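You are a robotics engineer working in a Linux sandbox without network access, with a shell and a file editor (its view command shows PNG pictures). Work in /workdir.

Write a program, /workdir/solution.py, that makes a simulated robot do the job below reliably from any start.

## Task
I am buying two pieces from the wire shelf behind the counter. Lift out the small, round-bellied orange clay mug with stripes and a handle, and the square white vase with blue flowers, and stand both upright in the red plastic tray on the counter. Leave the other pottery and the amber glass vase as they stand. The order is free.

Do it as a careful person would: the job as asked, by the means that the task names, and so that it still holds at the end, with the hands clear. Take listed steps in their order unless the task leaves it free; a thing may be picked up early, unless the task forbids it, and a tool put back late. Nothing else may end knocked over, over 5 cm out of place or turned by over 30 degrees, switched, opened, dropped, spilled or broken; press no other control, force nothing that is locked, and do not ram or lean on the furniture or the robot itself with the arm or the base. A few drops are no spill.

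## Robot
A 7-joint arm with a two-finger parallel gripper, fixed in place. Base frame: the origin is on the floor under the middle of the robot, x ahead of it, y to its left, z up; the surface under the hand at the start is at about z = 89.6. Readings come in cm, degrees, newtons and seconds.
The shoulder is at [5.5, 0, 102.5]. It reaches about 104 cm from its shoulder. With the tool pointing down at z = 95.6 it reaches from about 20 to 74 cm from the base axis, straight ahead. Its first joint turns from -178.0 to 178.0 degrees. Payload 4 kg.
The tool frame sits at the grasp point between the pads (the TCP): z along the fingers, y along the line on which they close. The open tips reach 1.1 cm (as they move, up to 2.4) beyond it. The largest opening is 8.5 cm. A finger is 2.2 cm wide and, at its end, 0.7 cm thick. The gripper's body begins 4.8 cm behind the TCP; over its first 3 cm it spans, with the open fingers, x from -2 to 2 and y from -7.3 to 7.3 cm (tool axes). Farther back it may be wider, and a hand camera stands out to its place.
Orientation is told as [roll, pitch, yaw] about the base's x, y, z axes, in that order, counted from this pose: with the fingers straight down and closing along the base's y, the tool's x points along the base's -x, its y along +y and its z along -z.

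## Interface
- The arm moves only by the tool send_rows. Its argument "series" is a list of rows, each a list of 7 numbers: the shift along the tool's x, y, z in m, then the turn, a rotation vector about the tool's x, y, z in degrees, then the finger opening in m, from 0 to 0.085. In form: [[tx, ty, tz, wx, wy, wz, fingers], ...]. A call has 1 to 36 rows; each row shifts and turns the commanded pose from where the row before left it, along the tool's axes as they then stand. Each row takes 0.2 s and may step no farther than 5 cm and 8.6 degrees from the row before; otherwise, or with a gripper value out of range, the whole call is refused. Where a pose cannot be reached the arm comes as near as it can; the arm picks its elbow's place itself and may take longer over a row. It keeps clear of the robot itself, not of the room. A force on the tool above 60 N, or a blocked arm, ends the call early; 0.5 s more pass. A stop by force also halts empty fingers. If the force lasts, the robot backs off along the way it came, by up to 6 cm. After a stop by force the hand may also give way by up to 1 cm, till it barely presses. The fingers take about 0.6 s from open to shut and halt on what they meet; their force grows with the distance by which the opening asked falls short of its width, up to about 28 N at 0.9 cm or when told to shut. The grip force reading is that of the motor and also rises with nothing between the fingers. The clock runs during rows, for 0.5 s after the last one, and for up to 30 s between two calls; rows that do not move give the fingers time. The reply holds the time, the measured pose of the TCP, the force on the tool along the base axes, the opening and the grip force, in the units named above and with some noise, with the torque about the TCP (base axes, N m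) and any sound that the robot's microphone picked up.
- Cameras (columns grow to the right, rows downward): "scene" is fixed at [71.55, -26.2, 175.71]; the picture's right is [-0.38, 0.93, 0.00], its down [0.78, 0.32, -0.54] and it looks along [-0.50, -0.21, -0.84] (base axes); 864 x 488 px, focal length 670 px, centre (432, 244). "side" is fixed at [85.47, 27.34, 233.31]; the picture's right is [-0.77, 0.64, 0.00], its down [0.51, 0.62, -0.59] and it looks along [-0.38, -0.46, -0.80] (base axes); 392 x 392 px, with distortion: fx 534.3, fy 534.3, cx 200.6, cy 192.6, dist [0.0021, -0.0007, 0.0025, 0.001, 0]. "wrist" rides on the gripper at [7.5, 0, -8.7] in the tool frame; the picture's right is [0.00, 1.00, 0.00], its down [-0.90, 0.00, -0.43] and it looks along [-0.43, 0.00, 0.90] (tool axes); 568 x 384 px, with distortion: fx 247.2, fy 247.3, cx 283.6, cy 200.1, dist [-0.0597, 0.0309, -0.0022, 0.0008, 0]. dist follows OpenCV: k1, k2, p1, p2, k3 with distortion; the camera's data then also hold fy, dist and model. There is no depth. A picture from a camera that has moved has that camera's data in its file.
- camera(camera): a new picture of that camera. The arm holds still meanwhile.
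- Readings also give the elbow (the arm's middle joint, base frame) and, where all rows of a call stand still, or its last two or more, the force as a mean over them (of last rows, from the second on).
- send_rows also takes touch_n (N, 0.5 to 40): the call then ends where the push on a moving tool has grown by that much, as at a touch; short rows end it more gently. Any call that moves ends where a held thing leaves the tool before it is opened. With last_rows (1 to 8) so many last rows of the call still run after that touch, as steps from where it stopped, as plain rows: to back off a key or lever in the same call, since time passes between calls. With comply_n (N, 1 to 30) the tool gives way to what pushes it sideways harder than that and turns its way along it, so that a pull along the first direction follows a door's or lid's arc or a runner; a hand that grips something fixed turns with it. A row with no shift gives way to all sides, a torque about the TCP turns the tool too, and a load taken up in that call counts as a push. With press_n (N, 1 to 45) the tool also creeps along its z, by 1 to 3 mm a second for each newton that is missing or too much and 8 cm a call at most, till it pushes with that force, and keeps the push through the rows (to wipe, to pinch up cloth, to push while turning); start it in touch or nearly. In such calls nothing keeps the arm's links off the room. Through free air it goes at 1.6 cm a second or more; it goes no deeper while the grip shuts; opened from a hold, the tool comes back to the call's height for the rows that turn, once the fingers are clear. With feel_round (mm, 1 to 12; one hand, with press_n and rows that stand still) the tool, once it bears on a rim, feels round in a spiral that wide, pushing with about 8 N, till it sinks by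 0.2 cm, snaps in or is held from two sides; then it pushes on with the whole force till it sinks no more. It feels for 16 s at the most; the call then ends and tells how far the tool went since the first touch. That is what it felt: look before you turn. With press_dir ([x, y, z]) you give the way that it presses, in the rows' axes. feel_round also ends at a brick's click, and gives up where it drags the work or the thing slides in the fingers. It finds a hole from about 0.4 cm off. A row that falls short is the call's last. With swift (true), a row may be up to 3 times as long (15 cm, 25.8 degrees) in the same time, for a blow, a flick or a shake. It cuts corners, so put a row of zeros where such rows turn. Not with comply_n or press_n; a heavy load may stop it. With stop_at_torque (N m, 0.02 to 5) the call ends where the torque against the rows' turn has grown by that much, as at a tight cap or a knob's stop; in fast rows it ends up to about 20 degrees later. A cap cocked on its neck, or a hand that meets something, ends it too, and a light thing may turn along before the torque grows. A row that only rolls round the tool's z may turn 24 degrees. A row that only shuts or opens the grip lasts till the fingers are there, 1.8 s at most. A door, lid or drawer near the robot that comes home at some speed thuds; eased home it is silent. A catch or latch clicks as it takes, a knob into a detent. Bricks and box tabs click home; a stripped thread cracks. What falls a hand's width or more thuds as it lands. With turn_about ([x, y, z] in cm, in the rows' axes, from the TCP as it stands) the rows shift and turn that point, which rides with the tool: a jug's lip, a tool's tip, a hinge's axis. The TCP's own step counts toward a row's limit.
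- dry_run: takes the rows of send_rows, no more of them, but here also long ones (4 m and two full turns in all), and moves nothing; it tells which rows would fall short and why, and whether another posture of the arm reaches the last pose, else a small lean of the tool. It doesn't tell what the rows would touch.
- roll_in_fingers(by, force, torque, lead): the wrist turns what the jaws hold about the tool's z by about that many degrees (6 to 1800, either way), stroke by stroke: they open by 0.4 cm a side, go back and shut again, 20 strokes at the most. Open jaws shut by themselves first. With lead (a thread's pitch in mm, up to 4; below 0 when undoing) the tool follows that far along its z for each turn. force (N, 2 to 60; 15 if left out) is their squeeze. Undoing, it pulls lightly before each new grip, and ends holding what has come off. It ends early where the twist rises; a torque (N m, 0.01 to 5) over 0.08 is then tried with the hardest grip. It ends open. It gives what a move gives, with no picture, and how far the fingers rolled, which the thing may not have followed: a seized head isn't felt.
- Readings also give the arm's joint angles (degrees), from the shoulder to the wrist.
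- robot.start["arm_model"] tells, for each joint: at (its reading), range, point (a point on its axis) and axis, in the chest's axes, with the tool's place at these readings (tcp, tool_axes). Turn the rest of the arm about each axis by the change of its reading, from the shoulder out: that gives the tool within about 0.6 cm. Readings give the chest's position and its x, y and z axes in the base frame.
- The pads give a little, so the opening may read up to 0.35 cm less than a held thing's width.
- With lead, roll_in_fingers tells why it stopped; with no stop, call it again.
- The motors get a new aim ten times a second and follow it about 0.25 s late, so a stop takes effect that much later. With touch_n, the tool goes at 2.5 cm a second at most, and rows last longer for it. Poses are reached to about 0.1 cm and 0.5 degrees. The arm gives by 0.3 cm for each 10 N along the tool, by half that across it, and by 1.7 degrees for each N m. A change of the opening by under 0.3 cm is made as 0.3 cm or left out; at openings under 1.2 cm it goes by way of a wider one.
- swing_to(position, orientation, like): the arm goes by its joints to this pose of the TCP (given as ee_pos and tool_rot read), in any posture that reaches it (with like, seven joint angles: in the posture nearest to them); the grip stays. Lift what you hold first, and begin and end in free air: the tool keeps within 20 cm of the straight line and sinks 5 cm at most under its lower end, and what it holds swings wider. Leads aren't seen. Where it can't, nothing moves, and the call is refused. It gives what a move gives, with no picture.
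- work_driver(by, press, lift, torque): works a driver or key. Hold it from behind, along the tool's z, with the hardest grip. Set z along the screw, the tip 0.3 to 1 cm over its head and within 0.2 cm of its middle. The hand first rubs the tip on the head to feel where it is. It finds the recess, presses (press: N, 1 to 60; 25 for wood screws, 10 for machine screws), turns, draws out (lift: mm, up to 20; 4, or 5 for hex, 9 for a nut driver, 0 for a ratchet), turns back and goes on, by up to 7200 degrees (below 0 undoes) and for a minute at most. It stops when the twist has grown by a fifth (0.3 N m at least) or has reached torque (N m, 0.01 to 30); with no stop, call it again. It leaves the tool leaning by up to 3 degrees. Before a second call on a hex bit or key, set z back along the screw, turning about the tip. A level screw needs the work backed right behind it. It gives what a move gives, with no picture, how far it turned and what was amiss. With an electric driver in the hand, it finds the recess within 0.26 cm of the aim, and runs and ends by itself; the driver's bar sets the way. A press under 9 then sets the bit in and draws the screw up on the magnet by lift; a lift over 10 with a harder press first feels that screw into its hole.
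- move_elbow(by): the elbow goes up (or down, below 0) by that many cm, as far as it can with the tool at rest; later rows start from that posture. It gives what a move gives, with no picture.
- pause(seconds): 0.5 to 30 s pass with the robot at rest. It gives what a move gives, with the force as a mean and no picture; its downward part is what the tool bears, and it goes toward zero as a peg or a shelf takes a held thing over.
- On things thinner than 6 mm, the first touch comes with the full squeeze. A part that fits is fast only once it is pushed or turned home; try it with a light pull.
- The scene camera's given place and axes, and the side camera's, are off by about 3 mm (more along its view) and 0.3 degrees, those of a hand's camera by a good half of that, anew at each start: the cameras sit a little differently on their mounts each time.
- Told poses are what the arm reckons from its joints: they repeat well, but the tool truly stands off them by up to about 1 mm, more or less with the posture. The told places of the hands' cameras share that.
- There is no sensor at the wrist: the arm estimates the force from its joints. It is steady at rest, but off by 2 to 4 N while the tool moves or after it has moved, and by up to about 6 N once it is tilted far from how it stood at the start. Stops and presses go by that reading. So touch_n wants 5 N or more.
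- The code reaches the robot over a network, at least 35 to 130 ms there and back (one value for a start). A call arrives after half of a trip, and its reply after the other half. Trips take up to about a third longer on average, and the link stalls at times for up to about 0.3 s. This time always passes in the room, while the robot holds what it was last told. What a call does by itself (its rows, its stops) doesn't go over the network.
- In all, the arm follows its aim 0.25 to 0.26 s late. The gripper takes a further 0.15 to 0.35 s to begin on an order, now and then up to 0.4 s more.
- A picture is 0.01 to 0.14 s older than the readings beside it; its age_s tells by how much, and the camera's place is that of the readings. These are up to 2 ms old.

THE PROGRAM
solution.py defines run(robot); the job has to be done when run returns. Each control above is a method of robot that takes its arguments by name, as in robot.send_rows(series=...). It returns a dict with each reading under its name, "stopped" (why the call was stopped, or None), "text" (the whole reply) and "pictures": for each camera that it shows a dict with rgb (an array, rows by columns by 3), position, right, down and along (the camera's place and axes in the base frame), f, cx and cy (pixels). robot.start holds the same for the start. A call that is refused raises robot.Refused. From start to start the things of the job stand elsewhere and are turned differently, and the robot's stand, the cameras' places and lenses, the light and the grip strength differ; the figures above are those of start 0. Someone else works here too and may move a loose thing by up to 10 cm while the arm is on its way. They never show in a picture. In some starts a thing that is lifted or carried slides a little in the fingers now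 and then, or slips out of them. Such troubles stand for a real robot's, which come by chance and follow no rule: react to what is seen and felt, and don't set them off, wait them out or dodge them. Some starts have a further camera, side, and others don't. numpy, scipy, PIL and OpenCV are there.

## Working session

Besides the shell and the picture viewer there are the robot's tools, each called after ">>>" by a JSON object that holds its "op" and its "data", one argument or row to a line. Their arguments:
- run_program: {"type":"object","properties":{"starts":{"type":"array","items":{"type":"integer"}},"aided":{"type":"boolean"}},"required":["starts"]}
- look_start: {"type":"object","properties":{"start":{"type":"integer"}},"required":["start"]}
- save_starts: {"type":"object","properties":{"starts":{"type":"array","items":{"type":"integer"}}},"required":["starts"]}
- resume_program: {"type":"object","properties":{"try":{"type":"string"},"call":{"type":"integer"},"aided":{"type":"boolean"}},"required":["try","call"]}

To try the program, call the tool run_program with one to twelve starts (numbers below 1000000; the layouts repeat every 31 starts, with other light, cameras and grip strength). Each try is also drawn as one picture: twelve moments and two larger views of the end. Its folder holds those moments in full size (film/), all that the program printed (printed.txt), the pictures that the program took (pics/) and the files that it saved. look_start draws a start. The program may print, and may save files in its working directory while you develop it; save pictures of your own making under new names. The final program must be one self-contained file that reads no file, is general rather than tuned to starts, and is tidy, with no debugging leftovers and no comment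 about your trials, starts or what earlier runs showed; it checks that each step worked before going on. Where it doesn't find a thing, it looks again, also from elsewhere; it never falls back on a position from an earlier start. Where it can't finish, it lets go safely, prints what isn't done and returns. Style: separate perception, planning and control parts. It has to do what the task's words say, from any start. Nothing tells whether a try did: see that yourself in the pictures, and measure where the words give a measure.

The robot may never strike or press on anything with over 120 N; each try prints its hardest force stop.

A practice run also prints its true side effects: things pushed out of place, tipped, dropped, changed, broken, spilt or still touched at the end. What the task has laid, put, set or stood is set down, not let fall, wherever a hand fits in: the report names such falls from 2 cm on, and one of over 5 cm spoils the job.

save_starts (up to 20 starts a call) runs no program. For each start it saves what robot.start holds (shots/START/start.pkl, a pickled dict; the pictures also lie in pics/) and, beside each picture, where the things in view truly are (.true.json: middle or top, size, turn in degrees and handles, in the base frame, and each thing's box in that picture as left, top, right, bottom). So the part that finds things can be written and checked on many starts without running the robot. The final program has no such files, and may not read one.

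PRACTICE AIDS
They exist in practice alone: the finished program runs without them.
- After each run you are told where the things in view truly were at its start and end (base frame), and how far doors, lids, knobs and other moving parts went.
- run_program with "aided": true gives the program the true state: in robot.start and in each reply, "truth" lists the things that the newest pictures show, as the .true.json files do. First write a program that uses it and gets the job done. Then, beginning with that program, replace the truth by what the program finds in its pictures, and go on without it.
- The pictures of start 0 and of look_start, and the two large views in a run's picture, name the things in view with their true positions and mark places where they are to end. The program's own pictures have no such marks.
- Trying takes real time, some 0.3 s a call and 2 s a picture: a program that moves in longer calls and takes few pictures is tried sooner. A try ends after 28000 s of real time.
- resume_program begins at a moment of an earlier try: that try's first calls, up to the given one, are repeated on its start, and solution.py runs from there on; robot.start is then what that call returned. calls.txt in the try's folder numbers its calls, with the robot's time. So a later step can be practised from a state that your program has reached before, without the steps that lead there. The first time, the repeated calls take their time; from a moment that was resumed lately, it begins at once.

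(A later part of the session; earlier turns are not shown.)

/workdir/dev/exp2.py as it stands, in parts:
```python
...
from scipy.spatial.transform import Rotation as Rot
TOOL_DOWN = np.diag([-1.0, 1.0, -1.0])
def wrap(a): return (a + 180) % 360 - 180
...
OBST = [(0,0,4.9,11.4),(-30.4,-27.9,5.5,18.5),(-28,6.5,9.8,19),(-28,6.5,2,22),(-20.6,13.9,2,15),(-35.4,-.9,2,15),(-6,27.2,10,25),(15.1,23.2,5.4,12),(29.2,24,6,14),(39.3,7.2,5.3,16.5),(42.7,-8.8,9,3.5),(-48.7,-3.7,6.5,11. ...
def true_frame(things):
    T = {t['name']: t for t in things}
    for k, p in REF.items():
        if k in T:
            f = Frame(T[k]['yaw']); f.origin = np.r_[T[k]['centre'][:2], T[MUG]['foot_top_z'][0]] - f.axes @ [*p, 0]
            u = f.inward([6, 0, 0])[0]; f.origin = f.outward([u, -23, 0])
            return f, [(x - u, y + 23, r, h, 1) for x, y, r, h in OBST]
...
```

>>> {"op": "run_program", "data": {
  "starts": [0,1,2,4,5,6],
  "aided": true
}}

```text
start 0: the program ran to its end; ended at 109 s after 88 calls; force stops 0; side effects: none; picture: runs/004_start0/film.png
truly, at the start (base frame, cm): striped clay mug middle [51.0, -58.7, 93.8], turned -8.0 degrees; red tray top [23.4, -42.0, 90.0], turned 178.0 degrees; square flowered vase middle [29.3, -80.8, 97.8], turned -167.0 degrees; plastic serving tray middle [23.4, -42.0, 91.4], turned 178.0 degrees; sugar bowl lid middle [17.3, -71.9, 98.9], turned 177.0 degrees; sugar bowl middle [17.3, -71.9, 93.7], turned 177.0 degrees; stacked side plate middle [-24.8, -60.2, 91.8], turned 177.0 degrees; stacked side plate middle [-24.8, -60.2, 91.2], turned 177.0 degrees; stacked side plate middle [-24.8, -60.2, 90.5], turned 177.0 degrees
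truly, at the end (base frame, cm): striped clay mug middle [16.6, -42.0, 94.2], turned -9.0 degrees; red tray top [23.4, -42.0, 90.0], turned 178.0 degrees; square flowered vase middle [30.9, -42.2, 98.2], turned -140.0 degrees; plastic serving tray middle [23.4, -42.0, 91.4], turned 178.0 degrees; stacked dinner plate middle [-2.4, -64.9, 148.7], turned 177.0 degrees; stacked dinner plate middle [-2.4, -64.9, 149.4], turned 177.0 degrees; stacked dinner plate middle [-2.4, -64.9, 150.0], turned 177.0 degrees; stacked dinner plate middle [-2.4, -64.9, 150.7], turned 177.0 degrees; sugar bowl lid middle [17.3, -71.9, 98.9], turned 177.0 degrees
 | ([-12.8, -6.8, 4.7], -186.0, 0) ([-27.5, 31.4, 10.4], -344.0, 0) ([-19.6, -7.2, 0.5], 1.0, None) []
move err 0.05 t 86.6 [-26.7, 21.7, 18.6, 139.5, 50.1] F [-0.7, -2.8, -0.2] w 3.4 27.5 q [-94, 38, -20, 69, -29, 38, 57] None | ([-12.8, -6.8, 4.7], -186.0, 0) ([-27.3, 22.3, 10.5], -343.0, 0) ([-19.6, -7.2, 0.5], 1.0, None) []
move err 0.06 t 89.0 [-28.7, 10.1, 20.8, 140.5, 49.7] F [-1.1, -0.7, -0.7] w 3.4 27.7 q [-97, 23, -25, 89, -34, 31, 58] None | ([-12.8, -6.8, 4.7], -186.0, 0) ([-29.2, 10.6, 12.7], -342.0, 0) ([-19.6, -7.2, 0.5], 1.0, None) []
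move err 0.10 t 91.2 [-27.3, -1.0, 21.6, 151.8, 50.2] F [-2.1, -2.4, -0.1] w 3.32 25.2 q [-112, 14, -35, 102, -47, 40, 79] None | ([-12.8, -6.8, 4.7], -186.0, 0) ([-27.9, -0.6, 13.4], -326.0, 0) ([-19.6, -7.2, 0.5], 1.0, None) []
move err 0.07 t 92.9 [-26.4, -7.6, 21.5, 158.4, 50.0] F [-2.1, -1.6, 0.9] w 3.32 25.0 q [-121, 8, -39, 110, -53, 47, 90] None | ([-12.8, -6.8, 4.7], -186.0, 0) ([-27.0, -7.3, 13.4], -319.0, 1) ([-19.6, -7.2, 0.5], 1.0, None) []
move err 0.07 t 95.2 [-26.5, -7.6, 18.0, 158.4, 50.0] F [-1.8, -0.7, 1.4] w 3.32 25.0 q [-120, 11, -40, 113, -55, 42, 95] None | ([-12.8, -6.8, 4.7], -186.0, 0) ([-27.1, -7.3, 9.9], -319.0, 0) ([-19.6, -7.2, 0.5], 1.0, None) []
move err 0.63 t 98.5 [-26.5, -7.6, 16.9, 159.0, 50.0] F [-2.4, 0.1, 0.0] w 3.28 24.9 q [-119, 13, -40, 114, -56, 41, 98] stopped in row 14: the force on the tool changed by as much as was asked; the commanded pose now lies on the row's line, as far along as the tool got | ([-12.8, -6.8, 4.7], -186.0, 0) ([-27.1, -7.3, 8.7], -318.0, 0) ([-19.6, -7.2, 0.5], 1.0, None) []
grip t 100.3 [-26.5, -7.6, 16.8, 159.0, 50.0] F [-1.9, -0.5, 2.5] w 6.52 0.1 q [-119, 12, -40, 114, -56, 41, 98] None | ([-12.8, -6.8, 4.7], -186.0, 0) ([-27.1, -7.4, 8.7], -317.0, 0) ([-19.6, -7.2, 0.5], 1.0, None) []
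move err 0.07 t 102.3 [-22.1, -9.3, 20.7, 159.1, 50.0] F [-1.0, -1.4, 3.1] w 6.52 0.0 q [-126, 5, -36, 113, -55, 54, 98] None | ([-12.8, -6.8, 4.7], -186.0, 0) ([-27.1, -7.4, 8.7], -317.0, 0) ([-19.6, -7.2, 0.5], 1.0, None) []
move err 0.08 t 103.5 [-22.1, -9.3, 26.9, 158.8, 49.9] F [-1.8, -2.1, 2.7] w 6.52 0.0 q [-126, 1, -33, 104, -52, 64, 88] None | ([-12.8, -6.8, 4.7], -186.0, 0) ([-27.1, -7.4, 8.7], -317.0, 0) ([-19.6, -7.2, 0.5], 1.0, None) []
swing t 108.6 [0.1, -11.0, 30.0, 90.2, 20.2] F [1.0, 0.9, -0.2] w 6.52 0.0 q [-98, -6, -4, 88, -1, 78, 2] None | ([-12.8, -6.8, 4.7], -186.0, 0) ([-27.1, -7.4, 8.7], -317.0, 0) ([-19.6, -7.2, 0.5], 1.0, None) []

start 1: the program ran to its end; ended at 99 s after 83 calls; force stops 0; side effects: none; picture: runs/004_start1/film.png
truly, at the start (base frame, cm): striped clay mug middle [21.8, 56.5, 94.4], turned 127.0 degrees; red tray top [21.0, 17.7, 90.6], turned 162.0 degrees; square flowered vase middle [45.3, 67.0, 98.6], turned -24.0 degrees; amber glass vase middle [8.5, 50.8, 99.0], turned -40.0 degrees; plastic serving tray middle [21.0, 17.7, 91.9], turned 162.0 degrees
truly, at the end (base frame, cm): striped clay mug middle [14.3, 20.1, 94.8], turned 145.0 degrees; red tray top [21.0, 17.7, 90.6], turned 162.0 degrees; square flowered vase middle [27.0, 15.7, 99.0], turned -26.0 degrees; plastic serving tray middle [21.0, 17.7, 91.9], turned 162.0 degrees; amber glass vase middle [8.5, 50.8, 99.0], turned -40.0 degrees; sugar bowl lid middle [49.7, 52.8, 99.6], turned -40.0 degrees; sugar bowl middle [49.7, 52.8, 94.4], turned -40.0 degrees
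9, -3.4] w 3.52 31.0 q [40, 34, -5, 68, -42, 63, 79] None | ([-6.6, -24.7, 4.6], 185.0, 0) ([-11.8, 20.6, 10.6], 19.0, 1) ([0.1, -22.2, 0.4], 202.0, None) []
move err 0.05 t 75.6 [-8.9, 9.1, 19.0, 149.5, 44.8] F [-2.1, -1.1, -4.1] w 3.52 30.6 q [31, 21, -8, 89, -46, 62, 90] None | ([-6.6, -24.7, 4.6], 185.0, 0) ([-9.4, 9.3, 10.5], 21.0, 1) ([0.1, -22.2, 0.4], 202.0, None) []
move err 0.10 t 77.8 [-2.6, -1.1, 19.3, 146.4, 45.1] F [-0.9, -0.5, -3.5] w 3.52 31.3 q [19, 10, -6, 104, -48, 68, 102] None | ([-6.6, -24.7, 4.6], 185.0, 0) ([-3.1, -0.8, 10.8], 18.0, 0) ([0.1, -22.2, 0.4], 202.0, None) []
move err 0.06 t 80.2 [3.5, -11.1, 21.9, 144.1, 45.2] F [-0.2, 0.4, -3.1] w 3.52 30.9 q [8, 1, 3, 109, -45, 82, 110] None | ([-6.6, -24.7, 4.6], 185.0, 0) ([3.1, -10.7, 13.4], 16.0, 0) ([0.1, -22.2, 0.4], 202.0, None) []
move err 0.08 t 82.2 [6.5, -20.2, 22.0, 141.9, 44.9] F [-0.8, 1.4, -3.0] w 3.52 30.6 q [-1, -5, 12, 114, -39, 92, 121] None | ([-6.6, -24.7, 4.6], 185.0, 0) ([6.1, -19.8, 13.6], 13.0, 1) ([0.1, -22.2, 0.4], 202.0, None) []
move err 0.09 t 84.4 [6.5, -20.2, 18.3, 141.9, 44.9] F [-0.5, 0.3, -1.1] w 3.52 30.9 q [-2, -3, 12, 119, -39, 87, 126] None | ([-6.6, -24.7, 4.6], 185.0, 0) ([6.1, -19.8, 9.9], 13.0, 1) ([0.1, -22.2, 0.4], 202.0, None) []
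move err 0.65 t 87.7 [6.5, -20.2, 17.2, 142.0, 44.9] F [-2.3, -1.6, -4.1] w 3.52 30.8 q [-2, -2, 12, 121, -39, 86, 127] stopped in row 14: the force on the tool changed by as much as was asked; the commanded pose now lies on the row's line, as far along as the tool got | ([-6.6, -24.7, 4.6], 185.0, 0) ([5.9, -19.8, 8.8], 14.0, 0) ([0.1, -22.2, 0.4], 202.0, None) []
grip t 89.5 [6.4, -20.2, 17.2, 142.0, 44.9] F [-2.5, -1.1, -1.2] w 6.56 0.1 q [-2, -2, 12, 121, -39, 86, 127] None | ([-6.6, -24.7, 4.6], 185.0, 0) ([6.0, -19.9, 8.8], 14.0, 0) ([0.1, -22.2, 0.4], 202.0, None) []
move err 0.07 t 91.4 [9.8, -22.9, 21.5, 141.4, 45.1] F [-3.3, -0.1, -1.0] w 6.56 0.1 q [-5, -2, 16, 112, -36, 96, 128] None | ([-6.6, -24.7, 4.6], 185.0, 0) ([6.0, -19.9, 8.8], 14.0, 0) ([0.1, -22.2, 0.4], 202.0, None) []
move err 0.10 t 92.4 [9.7, -22.9, 27.0, 141.5, 44.9] F [-3.3, 0.8, -0.1] w 6.56 0.0 q [-5, -4, 16, 104, -37, 104, 120] None | ([-6.6, -24.7, 4.6], 185.0, 0) ([6.0, -19.9, 8.8], 14.0, 0) ([0.1, -22.2, 0.4], 202.0, None) []
swing t 99.1 [0.0, -11.0, 30.0, 90.1, 19.8] F [-1.2, 0.4, 0.4] w 6.56 0.1 q [46, -10, -3, 90, -1, 80, 1] None | ([-6.6, -24.7, 4.6], 185.0, 0) ([6.0, -19.9, 8.8], 14.0, 0) ([0.1, -22.2, 0.4], 202.0, None) []

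start 2: the program ran to its end; ended at 110 s after 90 calls; force stops 0; side effects: none; picture: runs/004_start2/film.png
truly, at the start (base frame, cm): striped clay mug middle [29.2, 45.7, 95.1], turned -131.0 degrees; red tray top [40.0, 9.7, 91.3], turned 71.0 degrees; square flowered vase middle [56.4, 58.0, 99.3], turned -30.0 degrees; amber glass vase middle [11.5, 46.2, 99.8], turned -41.0 degrees; tureen lid middle [36.0, 70.5, 107.2], turned 4.0 degrees
truly, at the end (base frame, cm): striped clay mug middle [37.4, 3.0, 95.5], turned -125.0 degrees; red tray top [40.0, 9.7, 91.3], turned 71.0 degrees; square flowered vase middle [42.3, 15.7, 99.7], turned -15.0 degrees; amber glass vase middle [11.5, 46.2, 99.8], turned -41.0 degrees; plastic serving tray middle [40.0, 9.7, 92.6], turned 71.0 degrees; sugar bowl lid middle [52.7, 47.2, 100.4], turned -41.0 degrees; sugar bowl middle [52.7, 47.2, 95.2], turned -41.0 degrees
 26.3 q [17, 34, -14, 67, -20, 41, 40] None | ([21.7, -20.5, 4.6], -84.0, 0) ([19.7, 28.3, 10.6], 12.0, 0) ([19.3, -13.7, 0.4], 112.0, None) []
move err 0.10 t 87.7 [19.1, 15.9, 19.0, 101.0, 44.9] F [1.9, -0.7, -1.9] w 3.52 26.7 q [1, 22, -24, 88, -29, 39, 58] None | ([21.7, -20.5, 4.6], -84.0, 0) ([19.0, 16.6, 10.6], 17.0, 1) ([19.3, -13.7, 0.4], 112.0, None) []
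move err 0.05 t 90.3 [18.1, 4.3, 21.9, 104.7, 45.0] F [1.9, 0.2, -1.8] w 3.52 26.4 q [-14, 9, -24, 99, -42, 52, 75] None | ([21.7, -20.5, 4.6], -84.0, 0) ([18.0, 5.0, 13.6], 21.0, 0) ([19.3, -13.7, 0.4], 112.0, None) []
move err 0.05 t 92.7 [17.2, -7.4, 22.0, 109.4, 44.9] F [0.5, 1.5, -4.0] w 3.52 26.7 q [-26, -1, -17, 109, -48, 69, 95] None | ([21.7, -20.5, 4.6], -84.0, 0) ([17.1, -6.8, 13.6], 25.0, 1) ([19.3, -13.7, 0.4], 112.0, None) []
move err 0.05 t 93.6 [17.1, -8.4, 21.9, 109.4, 45.1] F [2.0, 0.1, -3.6] w 3.52 27.1 q [-27, -2, -16, 110, -48, 70, 96] None | ([21.7, -20.5, 4.6], -84.0, 0) ([17.0, -7.7, 13.6], 25.0, 0) ([19.3, -13.7, 0.4], 112.0, None) []
move err 0.07 t 96.0 [17.1, -8.5, 18.4, 109.8, 44.9] F [1.9, -2.2, -3.1] w 3.52 26.9 q [-27, 0, -16, 115, -50, 65, 102] None | ([21.7, -20.5, 4.6], -84.0, 0) ([16.9, -7.8, 9.9], 26.0, 1) ([19.3, -13.7, 0.4], 112.0, None) []
move err 0.65 t 99.0 [17.0, -8.4, 17.2, 109.9, 44.8] F [2.8, 0.2, -3.3] w 3.52 26.6 q [-26, 1, -16, 116, -50, 64, 103] stopped in row 12: the force on the tool changed by as much as was asked; the commanded pose now lies on the row's line, as far along as the tool got | ([21.7, -20.5, 4.6], -84.0, 0) ([17.0, -7.7, 8.8], 26.0, 1) ([19.3, -13.7, 0.4], 112.0, None) []
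grip t 100.9 [17.0, -8.4, 17.2, 109.9, 44.9] F [2.5, 0.1, -0.8] w 6.56 0.1 q [-26, 1, -16, 116, -50, 64, 103] None | ([21.7, -20.5, 4.6], -84.0, 0) ([17.1, -7.7, 8.8], 26.0, 0) ([19.3, -13.7, 0.4], 112.0, None) []
move err 0.10 t 102.9 [18.5, -12.5, 21.5, 109.7, 45.1] F [2.2, -0.7, 0.4] w 6.56 0.0 q [-31, -2, -11, 111, -47, 76, 103] None | ([21.7, -20.5, 4.6], -84.0, 0) ([17.1, -7.7, 8.8], 26.0, 0) ([19.3, -13.7, 0.4], 112.0, None) []
move err 0.05 t 104.1 [18.5, -12.5, 27.0, 109.8, 45.0] F [1.0, 0.4, 0.8] w 6.56 0.0 q [-30, -4, -10, 103, -46, 84, 96] None | ([21.7, -20.5, 4.6], -84.0, 0) ([17.1, -7.7, 8.8], 26.0, 0) ([19.3, -13.7, 0.4], 112.0, None) []
swing t 109.6 [-0.0, -11.0, 30.0, 90.2, 20.0] F [2.4, -0.8, -0.8] w 6.56 0.0 q [46, -12, -1, 90, -1, 82, 2] None | ([21.7, -20.5, 4.6], -84.0, 0) ([17.1, -7.7, 8.8], 26.0, 0) ([19.3, -13.7, 0.4], 112.0, None) []

start 4: the program crashed; ended at 83 s after 74 calls; force stops 0; side effects: square vase is still touched; picture: runs/004_start4/film.png
truly, at the start (base frame, cm): striped clay mug middle [34.4, 46.8, 94.1], turned 49.0 degrees; red tray top [40.0, 13.2, 90.3], turned 131.0 degrees; square flowered vase middle [52.7, 62.5, 98.2], turned -32.0 degrees; amber glass vase middle [14.0, 51.7, 98.7], turned -48.0 degrees; plastic serving tray middle [40.0, 13.2, 91.6], turned 131.0 degrees; sugar bowl lid middle [55.0, 47.7, 99.7], turned -48.0 degrees; sugar bowl middle [55.0, 47.7, 94.3], turned -48.0 degrees
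truly, at the end (base frame, cm): striped clay mug middle [36.4, 18.6, 94.5], turned 51.0 degrees; square flowered vase middle [44.3, 8.4, 99.6], turned -38.0 degrees; plastic serving tray middle [40.0, 13.2, 91.6], turned 131.0 degrees; stacked side plate middle [76.8, 9.9, 92.3], turned -48.0 degrees; stacked side plate middle [76.8, 9.9, 91.6], turned -48.0 degrees; stacked side plate middle [76.8, 9.9, 91.0], turned -48.0 degrees; sugar bowl lid middle [55.0, 47.7, 99.7], turned -48.0 degrees; sugar bowl middle [55.0, 47.7, 94.3], turned -48.0 degrees
-11.2, 0.4], 179.0, None) []
move err 0.08 t 73.8 [0.4, 6.5, 20.6, 143.0, 45.0] F [-0.2, -0.3, -3.9] w 3.45 32.1 q [14, 18, -4, 91, -47, 67, 95] None | ([6.5, -10.3, 4.6], 99.0, 0) ([-0.0, 6.9, 12.2], 18.0, 1) ([12.9, -11.2, 0.4], 179.0, None) []
move err 0.15 t 76.0 [11.6, 2.6, 21.8, 137.8, 44.7] F [1.1, 0.5, -3.1] w 3.45 31.1 q [5, 18, 3, 88, -47, 78, 101] None | ([6.5, -10.3, 4.6], 99.0, 0) ([11.2, 3.1, 13.4], 12.0, 0) ([12.9, -11.2, 0.4], 179.0, None) []
move err 0.09 t 78.3 [20.6, -2.3, 21.7, 133.8, 45.0] F [-0.9, -1.4, -3.7] w 3.45 31.5 q [-6, 20, 7, 86, -47, 85, 107] None | ([6.5, -10.3, 4.6], 99.0, 0) ([20.2, -1.9, 13.2], 8.0, 0) ([12.9, -11.2, 0.4], 179.0, None) []
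move err 0.06 t 80.4 [19.6, -11.8, 21.7, 135.7, 45.1] F [1.1, -0.2, -3.3] w 3.45 31.2 q [-14, 13, 9, 95, -44, 91, 118] None | ([6.5, -10.3, 4.6], 99.0, 0) ([19.3, -11.3, 13.3], 10.0, 0) ([12.9, -11.2, 0.4], 179.0, None) []
Traceback (most recent call last):
  File "solution.py", line 234, in run
    ok = c.move([raised(pl, 1.2)], step=.5, touch_n=6) and c.move([raised(pl, -.6)], step=.12, touch_n=5); c.shot('down ' + name)
         ~~~~~~^^^^^^^^^^^^^^^^^^^^^^^^^^^^^^^^^^^^^^^
  File "solution.py", line 165, in move
    s.log('move err %.2f' % np.linalg.norm(s.p - poses[-1][:3]))
    ~~~~~^^^^^^^^^^^^^^^^^^^^^^^^^^^^^^^^^^^^^^^^^^^^^^^^^^^^^^^
  File "solution.py", line 160, in log
    print(tag, 't', l['time'], s.pose.round(1).tolist(), 'F', l['ft_force'], 'w', l['gripper_width'], l['grasp_force'], 'q', np.round(l['joint angles']).astype(int).tolist(), l['stopped'], '|', f(MUG), f(VASE), f('red tray'), [x for x in l['text'].split('\n') if 'sound' in x or 'hear' in x])
                                                                                                                                                                                                                   ~^^^^^^^^^^^^
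  File "solution.py", line 159, in <lambda>
    l = s.last; f = lambda n: (s.thing(n)[0].round(1).tolist(), s.thing(n)[1], s.thing(n)[2].get('tilt'))
                               ~~~~~~~^^^
  File "solution.py", line 156, in thing
    t = [t for t in s.last['truth'] if t['name'] == name][0]
        ~~~~~~~~~~~~~~~~~~~~~~~~~~~~~~~~~~~~~~~~~~~~~~~~~^^^
IndexError: list index out of range

start 5: the program ran to its end; ended at 97 s after 86 calls; force stops 0; side effects: none; picture: runs/004_start5/film.png
truly, at the start (base frame, cm): striped clay mug middle [31.6, 46.5, 94.8], turned 50.0 degrees; red tray top [36.4, 4.8, 91.0], turned 119.0 degrees; square flowered vase middle [62.2, 50.5, 98.9], turned 25.0 degrees; amber glass vase middle [15.3, 46.0, 99.4], turned -49.0 degrees
truly, at the end (base frame, cm): striped clay mug middle [33.8, 10.9, 95.2], turned 55.0 degrees; red tray top [36.4, 4.8, 91.0], turned 119.0 degrees; square flowered vase middle [39.3, -0.9, 99.3], turned 36.0 degrees; plastic serving tray middle [36.4, 4.8, 92.3], turned 119.0 degrees; amber glass vase middle [15.3, 46.0, 99.4], turned -49.0 degrees; sugar bowl lid middle [56.3, 41.1, 100.5], turned -49.0 degrees; sugar bowl middle [56.3, 41.1, 95.0], turned -49.0 degrees
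 -25, 69, 78] None | ([10.0, -14.0, 4.6], 104.0, 0) ([23.4, 18.2, 10.6], 105.0, 2) ([16.3, -16.0, 0.4], 168.0, None) []
move err 0.07 t 75.2 [25.4, 7.2, 18.7, 127.0, 45.1] F [0.2, -1.0, -5.7] w 3.25 31.0 q [-28, 32, -32, 77, -30, 69, 89] None | ([10.0, -14.0, 4.6], 104.0, 0) ([25.0, 7.7, 10.5], 105.0, 2) ([16.3, -16.0, 0.4], 168.0, None) []
move err 0.08 t 77.7 [24.1, -4.4, 21.8, 117.8, 44.7] F [-0.1, -1.8, -5.6] w 3.25 30.9 q [-46, 15, -31, 94, -39, 72, 96] None | ([10.0, -14.0, 4.6], 104.0, 0) ([24.0, -4.4, 13.5], 95.0, 3) ([16.3, -16.0, 0.4], 168.0, None) []
move err 0.09 t 79.9 [22.9, -15.9, 21.7, 109.4, 45.1] F [-0.1, -1.1, -5.1] w 3.25 31.0 q [-61, 2, -23, 107, -44, 82, 109] None | ([10.0, -14.0, 4.6], 104.0, 0) ([22.8, -15.8, 13.4], 87.0, 3) ([16.3, -16.0, 0.4], 168.0, None) []
move err 0.08 t 80.9 [22.6, -17.9, 21.7, 107.5, 45.1] F [0.0, -1.5, -5.8] w 3.25 30.9 q [-63, 0, -20, 109, -44, 84, 112] None | ([10.0, -14.0, 4.6], 104.0, 0) ([22.5, -17.8, 13.4], 85.0, 3) ([16.3, -16.0, 0.4], 168.0, None) []
move err 0.05 t 83.0 [22.7, -18.0, 18.2, 107.6, 45.1] F [0.0, -2.0, -5.2] w 3.25 31.3 q [-62, 3, -20, 114, -44, 79, 116] None | ([10.0, -14.0, 4.6], 104.0, 0) ([22.5, -17.8, 9.9], 85.0, 3) ([16.3, -16.0, 0.4], 168.0, None) []
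move err 0.74 t 86.1 [22.7, -17.9, 17.1, 107.7, 44.7] F [-0.3, -2.2, -5.8] w 3.25 30.9 q [-62, 3, -20, 115, -44, 77, 117] stopped in row 12: the force on the tool changed by as much as was asked; the commanded pose now lies on the row's line, as far along as the tool got | ([10.0, -14.0, 4.6], 104.0, 0) ([22.6, -17.9, 8.9], 85.0, 3) ([16.3, -16.0, 0.4], 168.0, None) []
grip t 87.7 [22.7, -17.9, 17.1, 107.7, 44.7] F [-0.3, -1.8, -2.6] w 6.47 0.1 q [-62, 3, -20, 115, -44, 77, 117] None | ([10.0, -14.0, 4.6], 104.0, 0) ([22.5, -17.6, 8.7], 85.0, 0) ([16.3, -16.0, 0.4], 168.0, None) []
move err 0.14 t 89.7 [24.1, -22.0, 21.4, 107.7, 44.7] F [-0.4, -1.7, -3.5] w 6.47 0.0 q [-66, 2, -16, 108, -41, 88, 117] None | ([10.0, -14.0, 4.6], 104.0, 0) ([22.5, -17.6, 8.7], 85.0, 0) ([16.3, -16.0, 0.4], 168.0, None) []
move err 0.07 t 90.7 [24.0, -22.0, 27.0, 107.9, 44.8] F [-1.2, -1.5, -3.4] w 6.47 0.0 q [-65, 0, -15, 99, -42, 97, 110] None | ([10.0, -14.0, 4.6], 104.0, 0) ([22.5, -17.6, 8.7], 85.0, 0) ([16.3, -16.0, 0.4], 168.0, None) []
swing t 97.0 [0.0, -11.0, 30.1, 90.2, 19.9] F [-0.4, -1.9, -1.2] w 6.47 0.0 q [40, -14, 0, 92, -1, 82, 1] None | ([10.0, -14.0, 4.6], 104.0, 0) ([22.5, -17.6, 8.7], 85.0, 0) ([16.3, -16.0, 0.4], 168.0, None) []

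start 6: the program ran to its end; ended at 103 s after 82 calls; force stops 0; side effects: none; picture: runs/004_start6/film.png
truly, at the start (base frame, cm): striped clay mug middle [30.9, 48.2, 93.4], turned 143.0 degrees; red tray top [23.4, 14.7, 89.5], turned -72.0 degrees; square flowered vase middle [50.8, 60.0, 97.6], turned -33.0 degrees; plastic serving tray middle [23.4, 14.7, 90.8], turned -72.0 degrees; stacked side plate middle [74.2, 7.1, 91.4], turned -49.0 degrees; stacked side plate middle [74.2, 7.1, 90.8], turned -49.0 degrees; stacked side plate middle [74.2, 7.1, 90.1], turned -49.0 degrees; sugar bowl lid middle [52.9, 45.2, 98.4], turned -49.0 degrees; pottery vase middle [84.1, 20.0, 97.2], turned -49.0 degrees; sugar bowl middle [52.9, 45.2, 93.3], turned -49.0 degrees
truly, at the end (base frame, cm): striped clay mug middle [24.4, 9.7, 93.7], turned 153.0 degrees; red tray top [23.4, 14.7, 89.5], turned -72.0 degrees; square flowered vase middle [21.4, 20.0, 97.9], turned -27.0 degrees; plastic serving tray middle [23.4, 14.7, 90.8], turned -72.0 degrees; sugar bowl lid middle [52.9, 45.2, 98.4], turned -49.0 degrees; amber glass vase middle [11.9, 49.8, 98.0], turned -49.0 degrees; sugar bowl middle [52.9, 45.2, 93.3], turned -49.0 degrees; stacked dinner plate middle [61.8, 26.3, 148.3], turned -49.0 degrees; stacked dinner plate middle [61.8, 26.3, 149.0], turned -49.0 degrees; stacked dinner plate middle [61.8, 26.3, 149.7], turned -49.0 degrees
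5, -4.1] w 3.55 32.6 q [39, 36, 6, 66, -49, 69, 85] None | ([4.8, -21.8, 4.5], 202.0, 0) ([-15.5, 22.7, 10.6], 18.0, 1) ([0.3, -19.3, 0.3], -23.0, None) []
move err 0.03 t 79.0 [-14.1, 11.5, 19.0, 158.1, 45.0] F [0.2, -0.1, -3.7] w 3.51 32.7 q [35, 23, 2, 88, -50, 66, 97] None | ([4.8, -21.8, 4.5], 202.0, 0) ([-14.7, 11.6, 10.4], 18.0, 1) ([0.3, -19.3, 0.3], -23.0, None) []
move err 0.04 t 81.6 [-10.3, 0.4, 21.9, 161.8, 45.1] F [-0.5, -1.8, -3.2] w 3.51 31.4 q [29, 10, 5, 100, -48, 76, 104] None | ([4.8, -21.8, 4.5], 202.0, 0) ([-10.9, 0.4, 13.4], 18.0, 1) ([0.3, -19.3, 0.3], -23.0, None) []
move err 0.07 t 83.8 [-6.5, -10.7, 21.9, 164.5, 44.8] F [0.7, 0.1, -4.4] w 3.51 31.1 q [20, 0, 10, 112, -43, 85, 115] None | ([4.8, -21.8, 4.5], 202.0, 0) ([-7.0, -10.8, 13.4], 20.0, 1) ([0.3, -19.3, 0.3], -23.0, None) []
move err 0.06 t 85.5 [-4.4, -17.2, 22.0, 165.9, 45.1] F [1.2, 0.6, -2.2] w 3.51 31.6 q [16, -5, 14, 117, -38, 91, 123] None | ([4.8, -21.8, 4.5], 202.0, 0) ([-4.9, -17.2, 13.4], 22.0, 1) ([0.3, -19.3, 0.3], -23.0, None) []
move err 0.11 t 87.8 [-4.3, -17.2, 18.3, 166.4, 45.2] F [-0.1, 0.3, -2.8] w 3.51 31.7 q [15, -3, 15, 122, -39, 86, 128] None | ([4.8, -21.8, 4.5], 202.0, 0) ([-4.9, -17.2, 9.8], 22.0, 1) ([0.3, -19.3, 0.3], -23.0, None) []
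move err 0.75 t 90.9 [-4.3, -17.2, 17.3, 166.4, 45.1] F [0.6, 1.3, -3.3] w 3.51 31.1 q [15, -2, 15, 123, -39, 85, 130] stopped in row 13: the force on the tool changed by as much as was asked; the commanded pose now lies on the row's line, as far along as the tool got | ([4.8, -21.8, 4.5], 202.0, 0) ([-4.9, -17.2, 8.8], 22.0, 1) ([0.3, -19.3, 0.3], -23.0, None) []
grip t 92.7 [-4.3, -17.2, 17.3, 166.4, 45.1] F [0.6, 1.0, -0.2] w 6.51 0.0 q [15, -2, 15, 123, -39, 85, 130] None | ([4.8, -21.8, 4.5], 202.0, 0) ([-5.0, -17.3, 8.7], 22.0, 0) ([0.3, -19.3, 0.3], -23.0, None) []
move err 0.12 t 94.7 [-0.2, -18.3, 21.6, 166.4, 45.1] F [-1.6, 0.6, 1.0] w 6.51 0.3 q [11, -2, 19, 114, -35, 96, 130] None | ([4.8, -21.8, 4.5], 202.0, 0) ([-5.0, -17.3, 8.7], 22.0, 0) ([0.3, -19.3, 0.3], -23.0, None) []
move err 0.12 t 95.7 [-0.2, -18.2, 27.0, 166.3, 44.7] F [-0.3, -2.1, -0.9] w 6.51 0.0 q [12, -4, 18, 106, -36, 104, 122] None | ([4.8, -21.8, 4.5], 202.0, 0) ([-5.0, -17.3, 8.7], 22.0, 0) ([0.3, -19.3, 0.3], -23.0, None) []
swing t 102.5 [-0.0, -11.0, 30.0, 89.8, 19.8] F [0.7, 0.4, -0.5] w 6.51 0.1 q [40, -14, -1, 95, 0, 80, 0] None | ([4.8, -21.8, 4.5], 202.0, 0) ([-5.0, -17.3, 8.7], 22.0, 0) ([0.3, -19.3, 0.3], -23.0, None) []
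```

```bash
cd /workdir; grep -c -E "MOVED|LOST" runs/004*/printed.txt; grep -E "^(move|grip)" runs/004_start5/printed.txt | sed -E 's/q \[[^]]*\]//; s/move err [0-9.]+//' | tail -22 | cut -c1-175 | head -14
python3 - <<'E'
t=open('dev/exp2.py').read()
t=t.replace("TOOL_DOWN = np.diag","import builtins\ndef print(*a):\n    with open('log.txt','a') as f: builtins.print(*a,file=f)\nTOOL_DOWN = np.diag",1)
t=t.replace("t = [t for t in s.last['truth'] if t['name'] == name][0]","s.known = {**getattr(s,'known',{}), **{t['name']:t for t in s.last['truth']}}; t = s.known[name]")
t=t.replace("def true_frame(things):\n    T = {t['name']: t for t in things}","def true_frame(things):\n    T = {t['name']: t for t in things}")
open('dev/exp2.py','w').write(t)
E
cp dev/exp2.py solution.py
```

```text
runs/004_start0/printed.txt:1
runs/004_start1/printed.txt:0
runs/004_start2/printed.txt:1
runs/004_start4/printed.txt:0
runs/004_start5/printed.txt:0
runs/004_start6/printed.txt:0
 t 46.5 [10.2, -14.8, 8.0, 95.3, 5.0] F [-1.5, -0.6, -3.0] w 7.65 30.1  stopped in row 16: the force on the tool changed by as much as was asked; the commanded pose now lies o
grip t 48.2 [10.2, -14.7, 8.0, 95.3, 5.0] F [-1.4, -1.1, -0.9] w 8.53 0.1  None | ([10.0, -14.0, 4.6], 104.0, 0) ([-1.2, 33.4, 8.3], 74.0, 0) ([16.3, -16.0, 0.4], 168.0, None)
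 t 50.1 [10.2, -15.3, 14.0, 95.3, 5.1] F [0.4, -0.4, -1.9] w 8.53 0.2  None | ([10.0, -14.0, 4.6], 104.0, 0) ([-1.2, 33.4, 8.3], 74.0, 0) ([16.3, -16.0, 0.4], 168.0, None) []
 t 51.8 [10.3, -15.3, 27.0, 95.2, 5.2] F [0.2, -0.2, -2.1] w 8.53 0.1  None | ([10.0, -14.0, 4.6], 104.0, 0) ([-1.2, 33.4, 8.3], 74.0, 0) ([16.3, -16.0, 0.4], 168.0, None) []
 t 56.9 [0.2, 5.8, 25.4, 91.8, 36.0] F [-0.2, -2.5, -2.4] w 6.53 0.1  None | ([10.0, -14.0, 4.6], 104.0, 0) ([-1.2, 33.4, 8.3], 74.0, 0) ([16.3, -16.0, 0.4], 168.0, None) []
 t 58.8 [-0.3, 22.9, 21.4, 95.3, 47.7] F [-0.8, -2.0, -3.3] w 6.53 0.0  None | ([10.0, -14.0, 4.6], 104.0, 0) ([-1.2, 33.4, 8.3], 74.0, 0) ([16.3, -16.0, 0.4], 168.0, None) []
 t 59.9 [-0.6, 28.6, 20.9, 95.8, 45.0] F [-0.4, -1.2, -3.0] w 6.53 0.0  None | ([10.0, -14.0, 4.6], 104.0, 0) ([-1.2, 33.4, 8.3], 74.0, 0) ([16.3, -16.0, 0.4], 168.0, None) []
 t 63.0 [-1.1, 32.9, 16.5, 95.8, 45.1] F [-1.1, -3.0, -2.3] w 6.53 0.0  None | ([10.0, -14.0, 4.6], 104.0, 0) ([-1.2, 33.4, 8.3], 74.0, 0) ([16.3, -16.0, 0.4], 168.0, None) []
grip t 64.6 [-1.2, 32.8, 16.6, 95.8, 45.2] F [-1.5, -2.9, -0.2] w 3.25 31.0  None | ([10.0, -14.0, 4.6], 104.0, 0) ([-1.2, 33.4, 8.3], 74.0, 0) ([16.3, -16.0, 0.4], 168.0, Non
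 t 66.1 [-1.2, 32.8, 18.7, 95.8, 45.0] F [-0.6, -1.9, -6.3] w 3.25 30.9  None | ([10.0, -14.0, 4.6], 104.0, 0) ([-1.2, 33.4, 10.5], 74.0, 0) ([16.3, -16.0, 0.4], 168.0, None) 
 t 68.3 [8.8, 34.9, 18.8, 97.8, 45.2] F [-1.6, -2.2, -6.2] w 3.25 30.4  None | ([10.0, -14.0, 4.6], 104.0, 0) ([8.7, 35.6, 10.6], 76.0, 0) ([16.3, -16.0, 0.4], 168.0, None) []
 t 70.7 [16.2, 26.3, 18.7, 112.1, 44.9] F [-1.1, -2.1, -6.1] w 3.25 30.6  None | ([10.0, -14.0, 4.6], 104.0, 0) ([16.0, 26.8, 10.4], 90.0, 2) ([16.3, -16.0, 0.4], 168.0, None)
 t 73.0 [23.7, 17.7, 18.8, 127.8, 44.9] F [-1.1, -2.1, -4.9] w 3.25 30.4  None | ([10.0, -14.0, 4.6], 104.0, 0) ([23.4, 18.2, 10.6], 105.0, 2) ([16.3, -16.0, 0.4], 168.0, None
 t 75.2 [25.4, 7.2, 18.7, 127.0, 45.1] F [0.2, -1.0, -5.7] w 3.25 31.0  None | ([10.0, -14.0, 4.6], 104.0, 0) ([25.0, 7.7, 10.5], 105.0, 2) ([16.3, -16.0, 0.4], 168.0, None) [
```

>>> {"op": "run_program", "data": {
  "starts": [3,7,8,9,10,11,12,13,14,15,16,19],
  "aided": true
}}

```text
start 3: the program ran to its end; ended at 104 s after 86 calls; force stops 0; side effects: none; picture: runs/005_start3/film.png
truly, at the start (base frame, cm): striped clay mug middle [34.2, 54.0, 94.1], turned -51.0 degrees; red tray top [31.1, 12.1, 90.3], turned 165.0 degrees; square flowered vase middle [44.2, 39.1, 98.1], turned 72.0 degrees; amber glass vase middle [21.4, 47.6, 98.5], turned -51.0 degrees; plastic serving tray middle [31.1, 12.1, 91.5], turned 165.0 degrees
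truly, at the end (base frame, cm): striped clay mug middle [25.7, 12.9, 94.5], turned -69.0 degrees; red tray top [31.1, 12.1, 90.3], turned 165.0 degrees; square flowered vase middle [37.0, 10.8, 98.5], turned 77.0 degrees; plastic serving tray middle [31.1, 12.1, 91.5], turned 165.0 degrees; amber glass vase middle [21.4, 47.6, 98.5], turned -51.0 degrees; sugar bowl lid middle [62.2, 41.3, 99.7], turned -51.0 degrees; sugar bowl middle [62.2, 41.3, 94.3], turned -51.0 degrees

start 7: the program ran to its end; ended at 103 s after 85 calls; force stops 0; side effects: none; picture: runs/005_start7/film.png
truly, at the start (base frame, cm): striped clay mug middle [30.4, 59.8, 93.9], turned -59.0 degrees; red tray top [22.7, 25.0, 90.0], turned -121.0 degrees; square flowered vase middle [72.4, 48.1, 98.1], turned -54.0 degrees; plastic serving tray middle [22.7, 25.0, 91.4], turned -121.0 degrees; sugar bowl lid middle [56.5, 47.4, 99.2], turned -50.0 degrees; sugar bowl middle [56.5, 47.4, 93.9], turned -50.0 degrees; amber glass vase middle [15.6, 53.0, 98.6], turned -50.0 degrees
truly, at the end (base frame, cm): striped clay mug middle [20.3, 19.4, 94.2], turned -12.0 degrees; red tray top [22.7, 25.0, 90.0], turned -121.0 degrees; square flowered vase middle [26.0, 30.5, 98.5], turned -83.0 degrees; plastic serving tray middle [22.7, 25.0, 91.4], turned -121.0 degrees; sugar bowl lid middle [56.5, 47.4, 99.2], turned -50.0 degrees; amber glass vase middle [15.6, 53.0, 98.6], turned -50.0 degrees; sugar bowl middle [56.5, 47.4, 93.9], turned -50.0 degrees

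start 8: the program ran to its end; ended at 98 s after 82 calls; force stops 0; side effects: none; picture: runs/005_start8/film.png
truly, at the start (base frame, cm): striped clay mug middle [34.4, 42.0, 93.4], turned 54.0 degrees; red tray top [30.9, 8.4, 89.6], turned 57.0 degrees; square flowered vase middle [44.3, 64.3, 97.6], turned -25.0 degrees; amber glass vase middle [7.1, 49.1, 98.0], turned -41.0 degrees; plastic serving tray middle [30.9, 8.4, 91.0], turned 57.0 degrees; sugar bowl lid middle [48.4, 50.0, 99.0], turned -41.0 degrees; sugar bowl middle [48.4, 50.0, 93.6], turned -41.0 degrees; tureen lid middle [31.7, 73.4, 107.9], turned 4.0 degrees
truly, at the end (base frame, cm): striped clay mug middle [27.0, 3.6, 93.8], turned 111.0 degrees; red tray top [30.9, 8.4, 89.6], turned 57.0 degrees; square flowered vase middle [34.4, 13.9, 97.9], turned -38.0 degrees; plastic serving tray middle [30.9, 8.4, 91.0], turned 57.0 degrees; amber glass vase middle [7.1, 49.1, 98.0], turned -41.0 degrees; sugar bowl lid middle [48.4, 50.0, 99.0], turned -41.0 degrees; sugar bowl middle [48.4, 50.0, 93.6], turned -41.0 degrees; stacked dinner plate middle [59.7, 32.4, 148.5], turned -41.0 degrees

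start 9: the program ran to its end; ended at 103 s after 87 calls; force stops 0; side effects: none; picture: runs/005_start9/film.png
truly, at the start (base frame, cm): striped clay mug middle [24.4, 61.9, 95.0], turned -49.0 degrees; red tray top [37.2, 15.1, 91.2], turned 124.0 degrees; square flowered vase middle [53.8, 66.6, 99.2], turned -38.0 degrees; amber glass vase middle [11.0, 52.6, 99.7], turned -40.0 degrees
truly, at the end (base frame, cm): striped clay mug middle [33.8, 19.3, 95.4], turned -48.0 degrees; red tray top [37.2, 15.1, 91.2], turned 124.0 degrees; square flowered vase middle [40.6, 10.2, 99.6], turned -25.0 degrees; plastic serving tray middle [37.2, 15.1, 92.4], turned 124.0 degrees; amber glass vase middle [11.0, 52.6, 99.7], turned -40.0 degrees; sugar bowl lid middle [52.3, 54.1, 100.6], turned -40.0 degrees; sugar bowl middle [52.3, 54.1, 95.2], turned -40.0 degrees

start 10: the program ran to its end; ended at 111 s after 89 calls; force stops 0; side effects: none; picture: runs/005_start10/film.png
truly, at the start (base frame, cm): striped clay mug middle [19.8, 62.6, 93.7], turned -50.0 degrees; red tray top [12.4, 26.4, 89.9], turned 134.0 degrees; square flowered vase middle [43.5, 68.8, 98.1], turned -25.0 degrees; amber glass vase middle [6.3, 53.6, 98.6], turned -41.0 degrees; plastic serving tray middle [12.4, 26.4, 91.4], turned 134.0 degrees
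truly, at the end (base frame, cm): striped clay mug middle [18.5, 20.7, 94.2], turned -7.0 degrees; red tray top [12.4, 26.4, 89.9], turned 134.0 degrees; square flowered vase middle [7.1, 31.8, 98.6], turned 17.0 degrees; plastic serving tray middle [12.4, 26.4, 91.4], turned 134.0 degrees; sugar bowl lid middle [47.5, 54.4, 98.9], turned -41.0 degrees; amber glass vase middle [6.3, 53.6, 98.6], turned -41.0 degrees; stacked dinner plate middle [58.8, 36.7, 148.8], turned -41.0 degrees; sugar bowl middle [47.5, 54.4, 93.7], turned -41.0 degrees; stacked dinner plate middle [58.8, 36.7, 149.5], turned -41.0 degrees; stacked dinner plate middle [58.8, 36.7, 150.3], turned -41.0 degrees; stacked dinner plate middle [58.8, 36.7, 151.0], turned -41.0 degrees

start 11: the program ran to its end; ended at 107 s after 88 calls; force stops 0; side effects: none; picture: runs/005_start11/film.png
truly, at the start (base frame, cm): striped clay mug middle [26.5, 54.9, 93.9], turned -52.0 degrees; red tray top [39.2, -3.2, 90.0], turned -58.0 degrees; square flowered vase middle [39.2, 39.7, 98.1], turned 63.0 degrees; amber glass vase middle [12.6, 46.4, 98.6], turned -43.0 degrees; sugar bowl lid middle [53.8, 45.6, 99.0], turned -43.0 degrees; sugar bowl middle [53.8, 45.6, 93.8], turned -43.0 degrees; plastic serving tray middle [39.2, -3.2, 91.3], turned -58.0 degrees; tureen lid middle [38.1, 69.6, 106.8], turned 2.0 degrees
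truly, at the end (base frame, cm): striped clay mug middle [36.6, 1.2, 94.2], turned -49.0 degrees; red tray top [39.2, -3.2, 90.0], turned -58.0 degrees; square flowered vase middle [42.4, -8.3, 98.5], turned 65.0 degrees; amber glass vase middle [12.6, 46.4, 98.6], turned -43.0 degrees; sugar bowl lid middle [53.8, 45.6, 99.0], turned -43.0 degrees; plastic serving tray middle [39.2, -3.2, 91.3], turned -58.0 degrees; sugar bowl middle [53.8, 45.6, 93.8], turned -43.0 degrees

start 12: the program ran to its end; ended at 142 s after 108 calls; force stops 0; side effects: none; picture: runs/005_start12/film.png
truly, at the start (base frame, cm): striped clay mug middle [27.5, 63.4, 93.5], turned -55.0 degrees; red tray top [29.6, 26.3, 89.7], turned -16.0 degrees; square flowered vase middle [51.5, 67.7, 97.9], turned -30.0 degrees; plastic serving tray middle [29.6, 26.3, 91.1], turned -16.0 degrees; sugar bowl lid middle [54.4, 53.1, 98.8], turned -46.0 degrees; sugar bowl middle [54.4, 53.1, 93.5], turned -46.0 degrees; stacked dinner plate middle [64.3, 34.6, 148.5], turned -46.0 degrees; stacked dinner plate middle [64.3, 34.6, 149.2], turned -46.0 degrees; stacked dinner plate middle [64.3, 34.6, 149.8], turned -46.0 degrees; stacked dinner plate middle [64.3, 34.6, 150.5], turned -46.0 degrees
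truly, at the end (base frame, cm): striped clay mug middle [22.8, 27.7, 93.9], turned -44.0 degrees; red tray top [29.6, 26.3, 89.7], turned -16.0 degrees; square flowered vase middle [36.5, 24.5, 98.3], turned -80.0 degrees; plastic serving tray middle [29.6, 26.3, 91.1], turned -16.0 degrees; sugar bowl lid middle [54.4, 53.1, 98.8], turned -46.0 degrees; amber glass vase middle [13.3, 55.5, 98.3], turned -46.0 degrees; stacked dinner plate middle [64.3, 34.6, 148.5], turned -46.0 degrees; sugar bowl middle [54.4, 53.1, 93.5], turned -46.0 degrees; stacked dinner plate middle [64.3, 34.6, 149.2], turned -46.0 degrees; stacked dinner plate middle [64.3, 34.6, 149.8], turned -46.0 degrees; stacked dinner plate middle [64.3, 34.6, 150.5], turned -46.0 degrees

start 13: the program ran to its end; ended at 102 s after 81 calls; force stops 0; side effects: none; picture: runs/005_start13/film.png
truly, at the start (base frame, cm): striped clay mug middle [26.9, 52.9, 94.7], turned -53.0 degrees; red tray top [22.8, 23.3, 90.9], turned -136.0 degrees; square flowered vase middle [50.7, 58.1, 99.3], turned -28.0 degrees; plastic serving tray middle [22.8, 23.3, 92.3], turned -136.0 degrees; sugar bowl lid middle [54.2, 43.5, 100.0], turned -44.0 degrees; sugar bowl middle [54.2, 43.5, 94.8], turned -44.0 degrees; stacked dinner plate middle [64.7, 25.4, 149.7], turned -44.0 degrees; stacked dinner plate middle [64.7, 25.4, 150.3], turned -44.0 degrees; stacked dinner plate middle [64.7, 25.4, 151.0], turned -44.0 degrees; stacked dinner plate middle [64.7, 25.4, 151.6], turned -44.0 degrees; stacked side plate middle [78.6, 7.4, 92.9], turned -44.0 degrees; stacked side plate middle [78.6, 7.4, 92.3], turned -44.0 degrees; stacked side plate middle [78.6, 7.4, 91.6], turned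 -44.0 degrees
truly, at the end (base frame, cm): striped clay mug middle [18.3, 18.1, 95.1], turned -5.0 degrees; red tray top [22.8, 23.3, 90.9], turned -136.0 degrees; square flowered vase middle [28.2, 28.4, 99.8], turned -23.0 degrees; plastic serving tray middle [22.8, 23.3, 92.3], turned -136.0 degrees; amber glass vase middle [12.9, 44.5, 99.8], turned -44.0 degrees; sugar bowl lid middle [54.2, 43.5, 100.0], turned -44.0 degrees; sugar bowl middle [54.2, 43.5, 94.8], turned -44.0 degrees

start 14: the program ran to its end; ended at 142 s after 120 calls; force stops 0; side effects: none; picture: runs/005_start14/film.png
truly, at the start (base frame, cm): striped clay mug middle [16.1, 60.9, 94.7], turned -38.0 degrees; red tray top [24.6, 26.5, 90.9], turned 33.0 degrees; square flowered vase middle [46.2, 65.2, 99.2], turned -24.0 degrees; amber glass vase middle [9.5, 48.9, 99.7], turned -40.0 degrees; plastic serving tray middle [24.6, 26.5, 92.2], turned 33.0 degrees
truly, at the end (base frame, cm): striped clay mug middle [19.8, 22.5, 95.1], turned -35.0 degrees; red tray top [24.6, 26.5, 90.9], turned 33.0 degrees; square flowered vase middle [30.2, 29.9, 99.6], turned -19.0 degrees; plastic serving tray middle [24.6, 26.5, 92.2], turned 33.0 degrees; amber glass vase middle [9.5, 48.9, 99.7], turned -40.0 degrees; sugar bowl lid middle [50.7, 50.9, 100.2], turned -40.0 degrees; sugar bowl middle [50.7, 50.9, 94.9], turned -40.0 degrees

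start 15: the program ran to its end; ended at 143 s after 121 calls; force stops 0; side effects: none; picture: runs/005_start15/film.png
truly, at the start (base frame, cm): striped clay mug middle [14.1, 61.3, 93.6], turned -133.0 degrees; red tray top [25.4, 20.2, 89.8], turned -83.0 degrees; square flowered vase middle [44.6, 65.0, 97.8], turned -27.0 degrees; amber glass vase middle [7.0, 50.7, 98.3], turned -43.0 degrees; plastic serving tray middle [25.4, 20.2, 91.1], turned -83.0 degrees; sugar bowl lid middle [48.3, 50.6, 98.9], turned -43.0 degrees; sugar bowl middle [48.3, 50.6, 93.7], turned -43.0 degrees; tureen lid middle [32.2, 74.4, 106.5], turned 3.0 degrees; flowered tureen middle [32.3, 74.3, 96.8], turned 2.0 degrees; small apple canister lid middle [22.8, 55.6, 74.9], turned -43.0 degrees
truly, at the end (base frame, cm): striped clay mug middle [27.3, 14.1, 94.0], turned -112.0 degrees; red tray top [25.4, 20.2, 89.8], turned -83.0 degrees; square flowered vase middle [24.6, 26.2, 98.2], turned -17.0 degrees; plastic serving tray middle [25.4, 20.2, 91.1], turned -83.0 degrees; sugar bowl lid middle [48.3, 50.6, 98.9], turned -43.0 degrees; amber glass vase middle [7.0, 50.7, 98.3], turned -43.0 degrees; sugar bowl middle [48.3, 50.6, 93.7], turned -43.0 degrees

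start 16: the program ran to its end; ended at 136 s after 108 calls; force stops 0; side effects: none; picture: runs/005_start16/film.png
truly, at the start (base frame, cm): striped clay mug middle [19.7, 57.6, 93.4], turned -125.0 degrees; red tray top [30.5, 23.2, 89.6], turned -46.0 degrees; square flowered vase middle [46.7, 64.0, 97.7], turned -27.0 degrees; plastic serving tray middle [30.5, 23.2, 90.9], turned -46.0 degrees; stacked side plate middle [74.9, 13.5, 91.7], turned -43.0 degrees; stacked side plate middle [74.9, 13.5, 91.0], turned -43.0 degrees; stacked side plate middle [74.9, 13.5, 90.3], turned -43.0 degrees; sugar bowl lid middle [50.2, 49.5, 99.2], turned -43.0 degrees; sugar bowl middle [50.2, 49.5, 93.7], turned -43.0 degrees
truly, at the end (base frame, cm): striped clay mug middle [26.7, 27.1, 93.8], turned -52.0 degrees; red tray top [30.5, 23.2, 89.6], turned -46.0 degrees; square flowered vase middle [34.8, 18.7, 98.1], turned -32.0 degrees; plastic serving tray middle [30.5, 23.2, 90.9], turned -46.0 degrees; amber glass vase middle [8.9, 50.3, 98.2], turned -43.0 degrees; sugar bowl lid middle [50.2, 49.5, 99.2], turned -43.0 degrees; sugar bowl middle [50.2, 49.5, 93.7], turned -43.0 degrees; stacked dinner plate middle [60.8, 31.5, 148.4], turned -43.0 degrees; stacked dinner plate middle [60.8, 31.5, 149.1], turned -43.0 degrees

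start 19: the program ran to its end; ended at 95 s after 80 calls; force stops 0; side effects: none; picture: runs/005_start19/film.png
truly, at the start (base frame, cm): striped clay mug middle [62.2, 23.2, 94.0], turned -85.0 degrees; red tray top [44.7, -13.6, 90.2], turned -44.0 degrees; square flowered vase middle [91.3, -8.7, 98.5], turned -55.0 degrees; plastic serving tray middle [44.7, -13.6, 91.6], turned -44.0 degrees; amber glass vase middle [48.1, 28.0, 99.0], turned -84.0 degrees; sugar bowl lid middle [78.8, 0.5, 99.5], turned -84.0 degrees
truly, at the end (base frame, cm): striped clay mug middle [39.7, -9.4, 94.4], turned -82.0 degrees; red tray top [44.7, -13.6, 90.2], turned -44.0 degrees; square flowered vase middle [50.1, -18.6, 99.0], turned -50.0 degrees; amber glass vase middle [48.1, 28.0, 99.0], turned -84.0 degrees; plastic serving tray middle [44.7, -13.6, 91.6], turned -44.0 degrees; sugar bowl lid middle [78.8, 0.5, 99.5], turned -84.0 degrees; sugar bowl middle [78.8, 0.5, 94.1], turned -84.0 degrees
```

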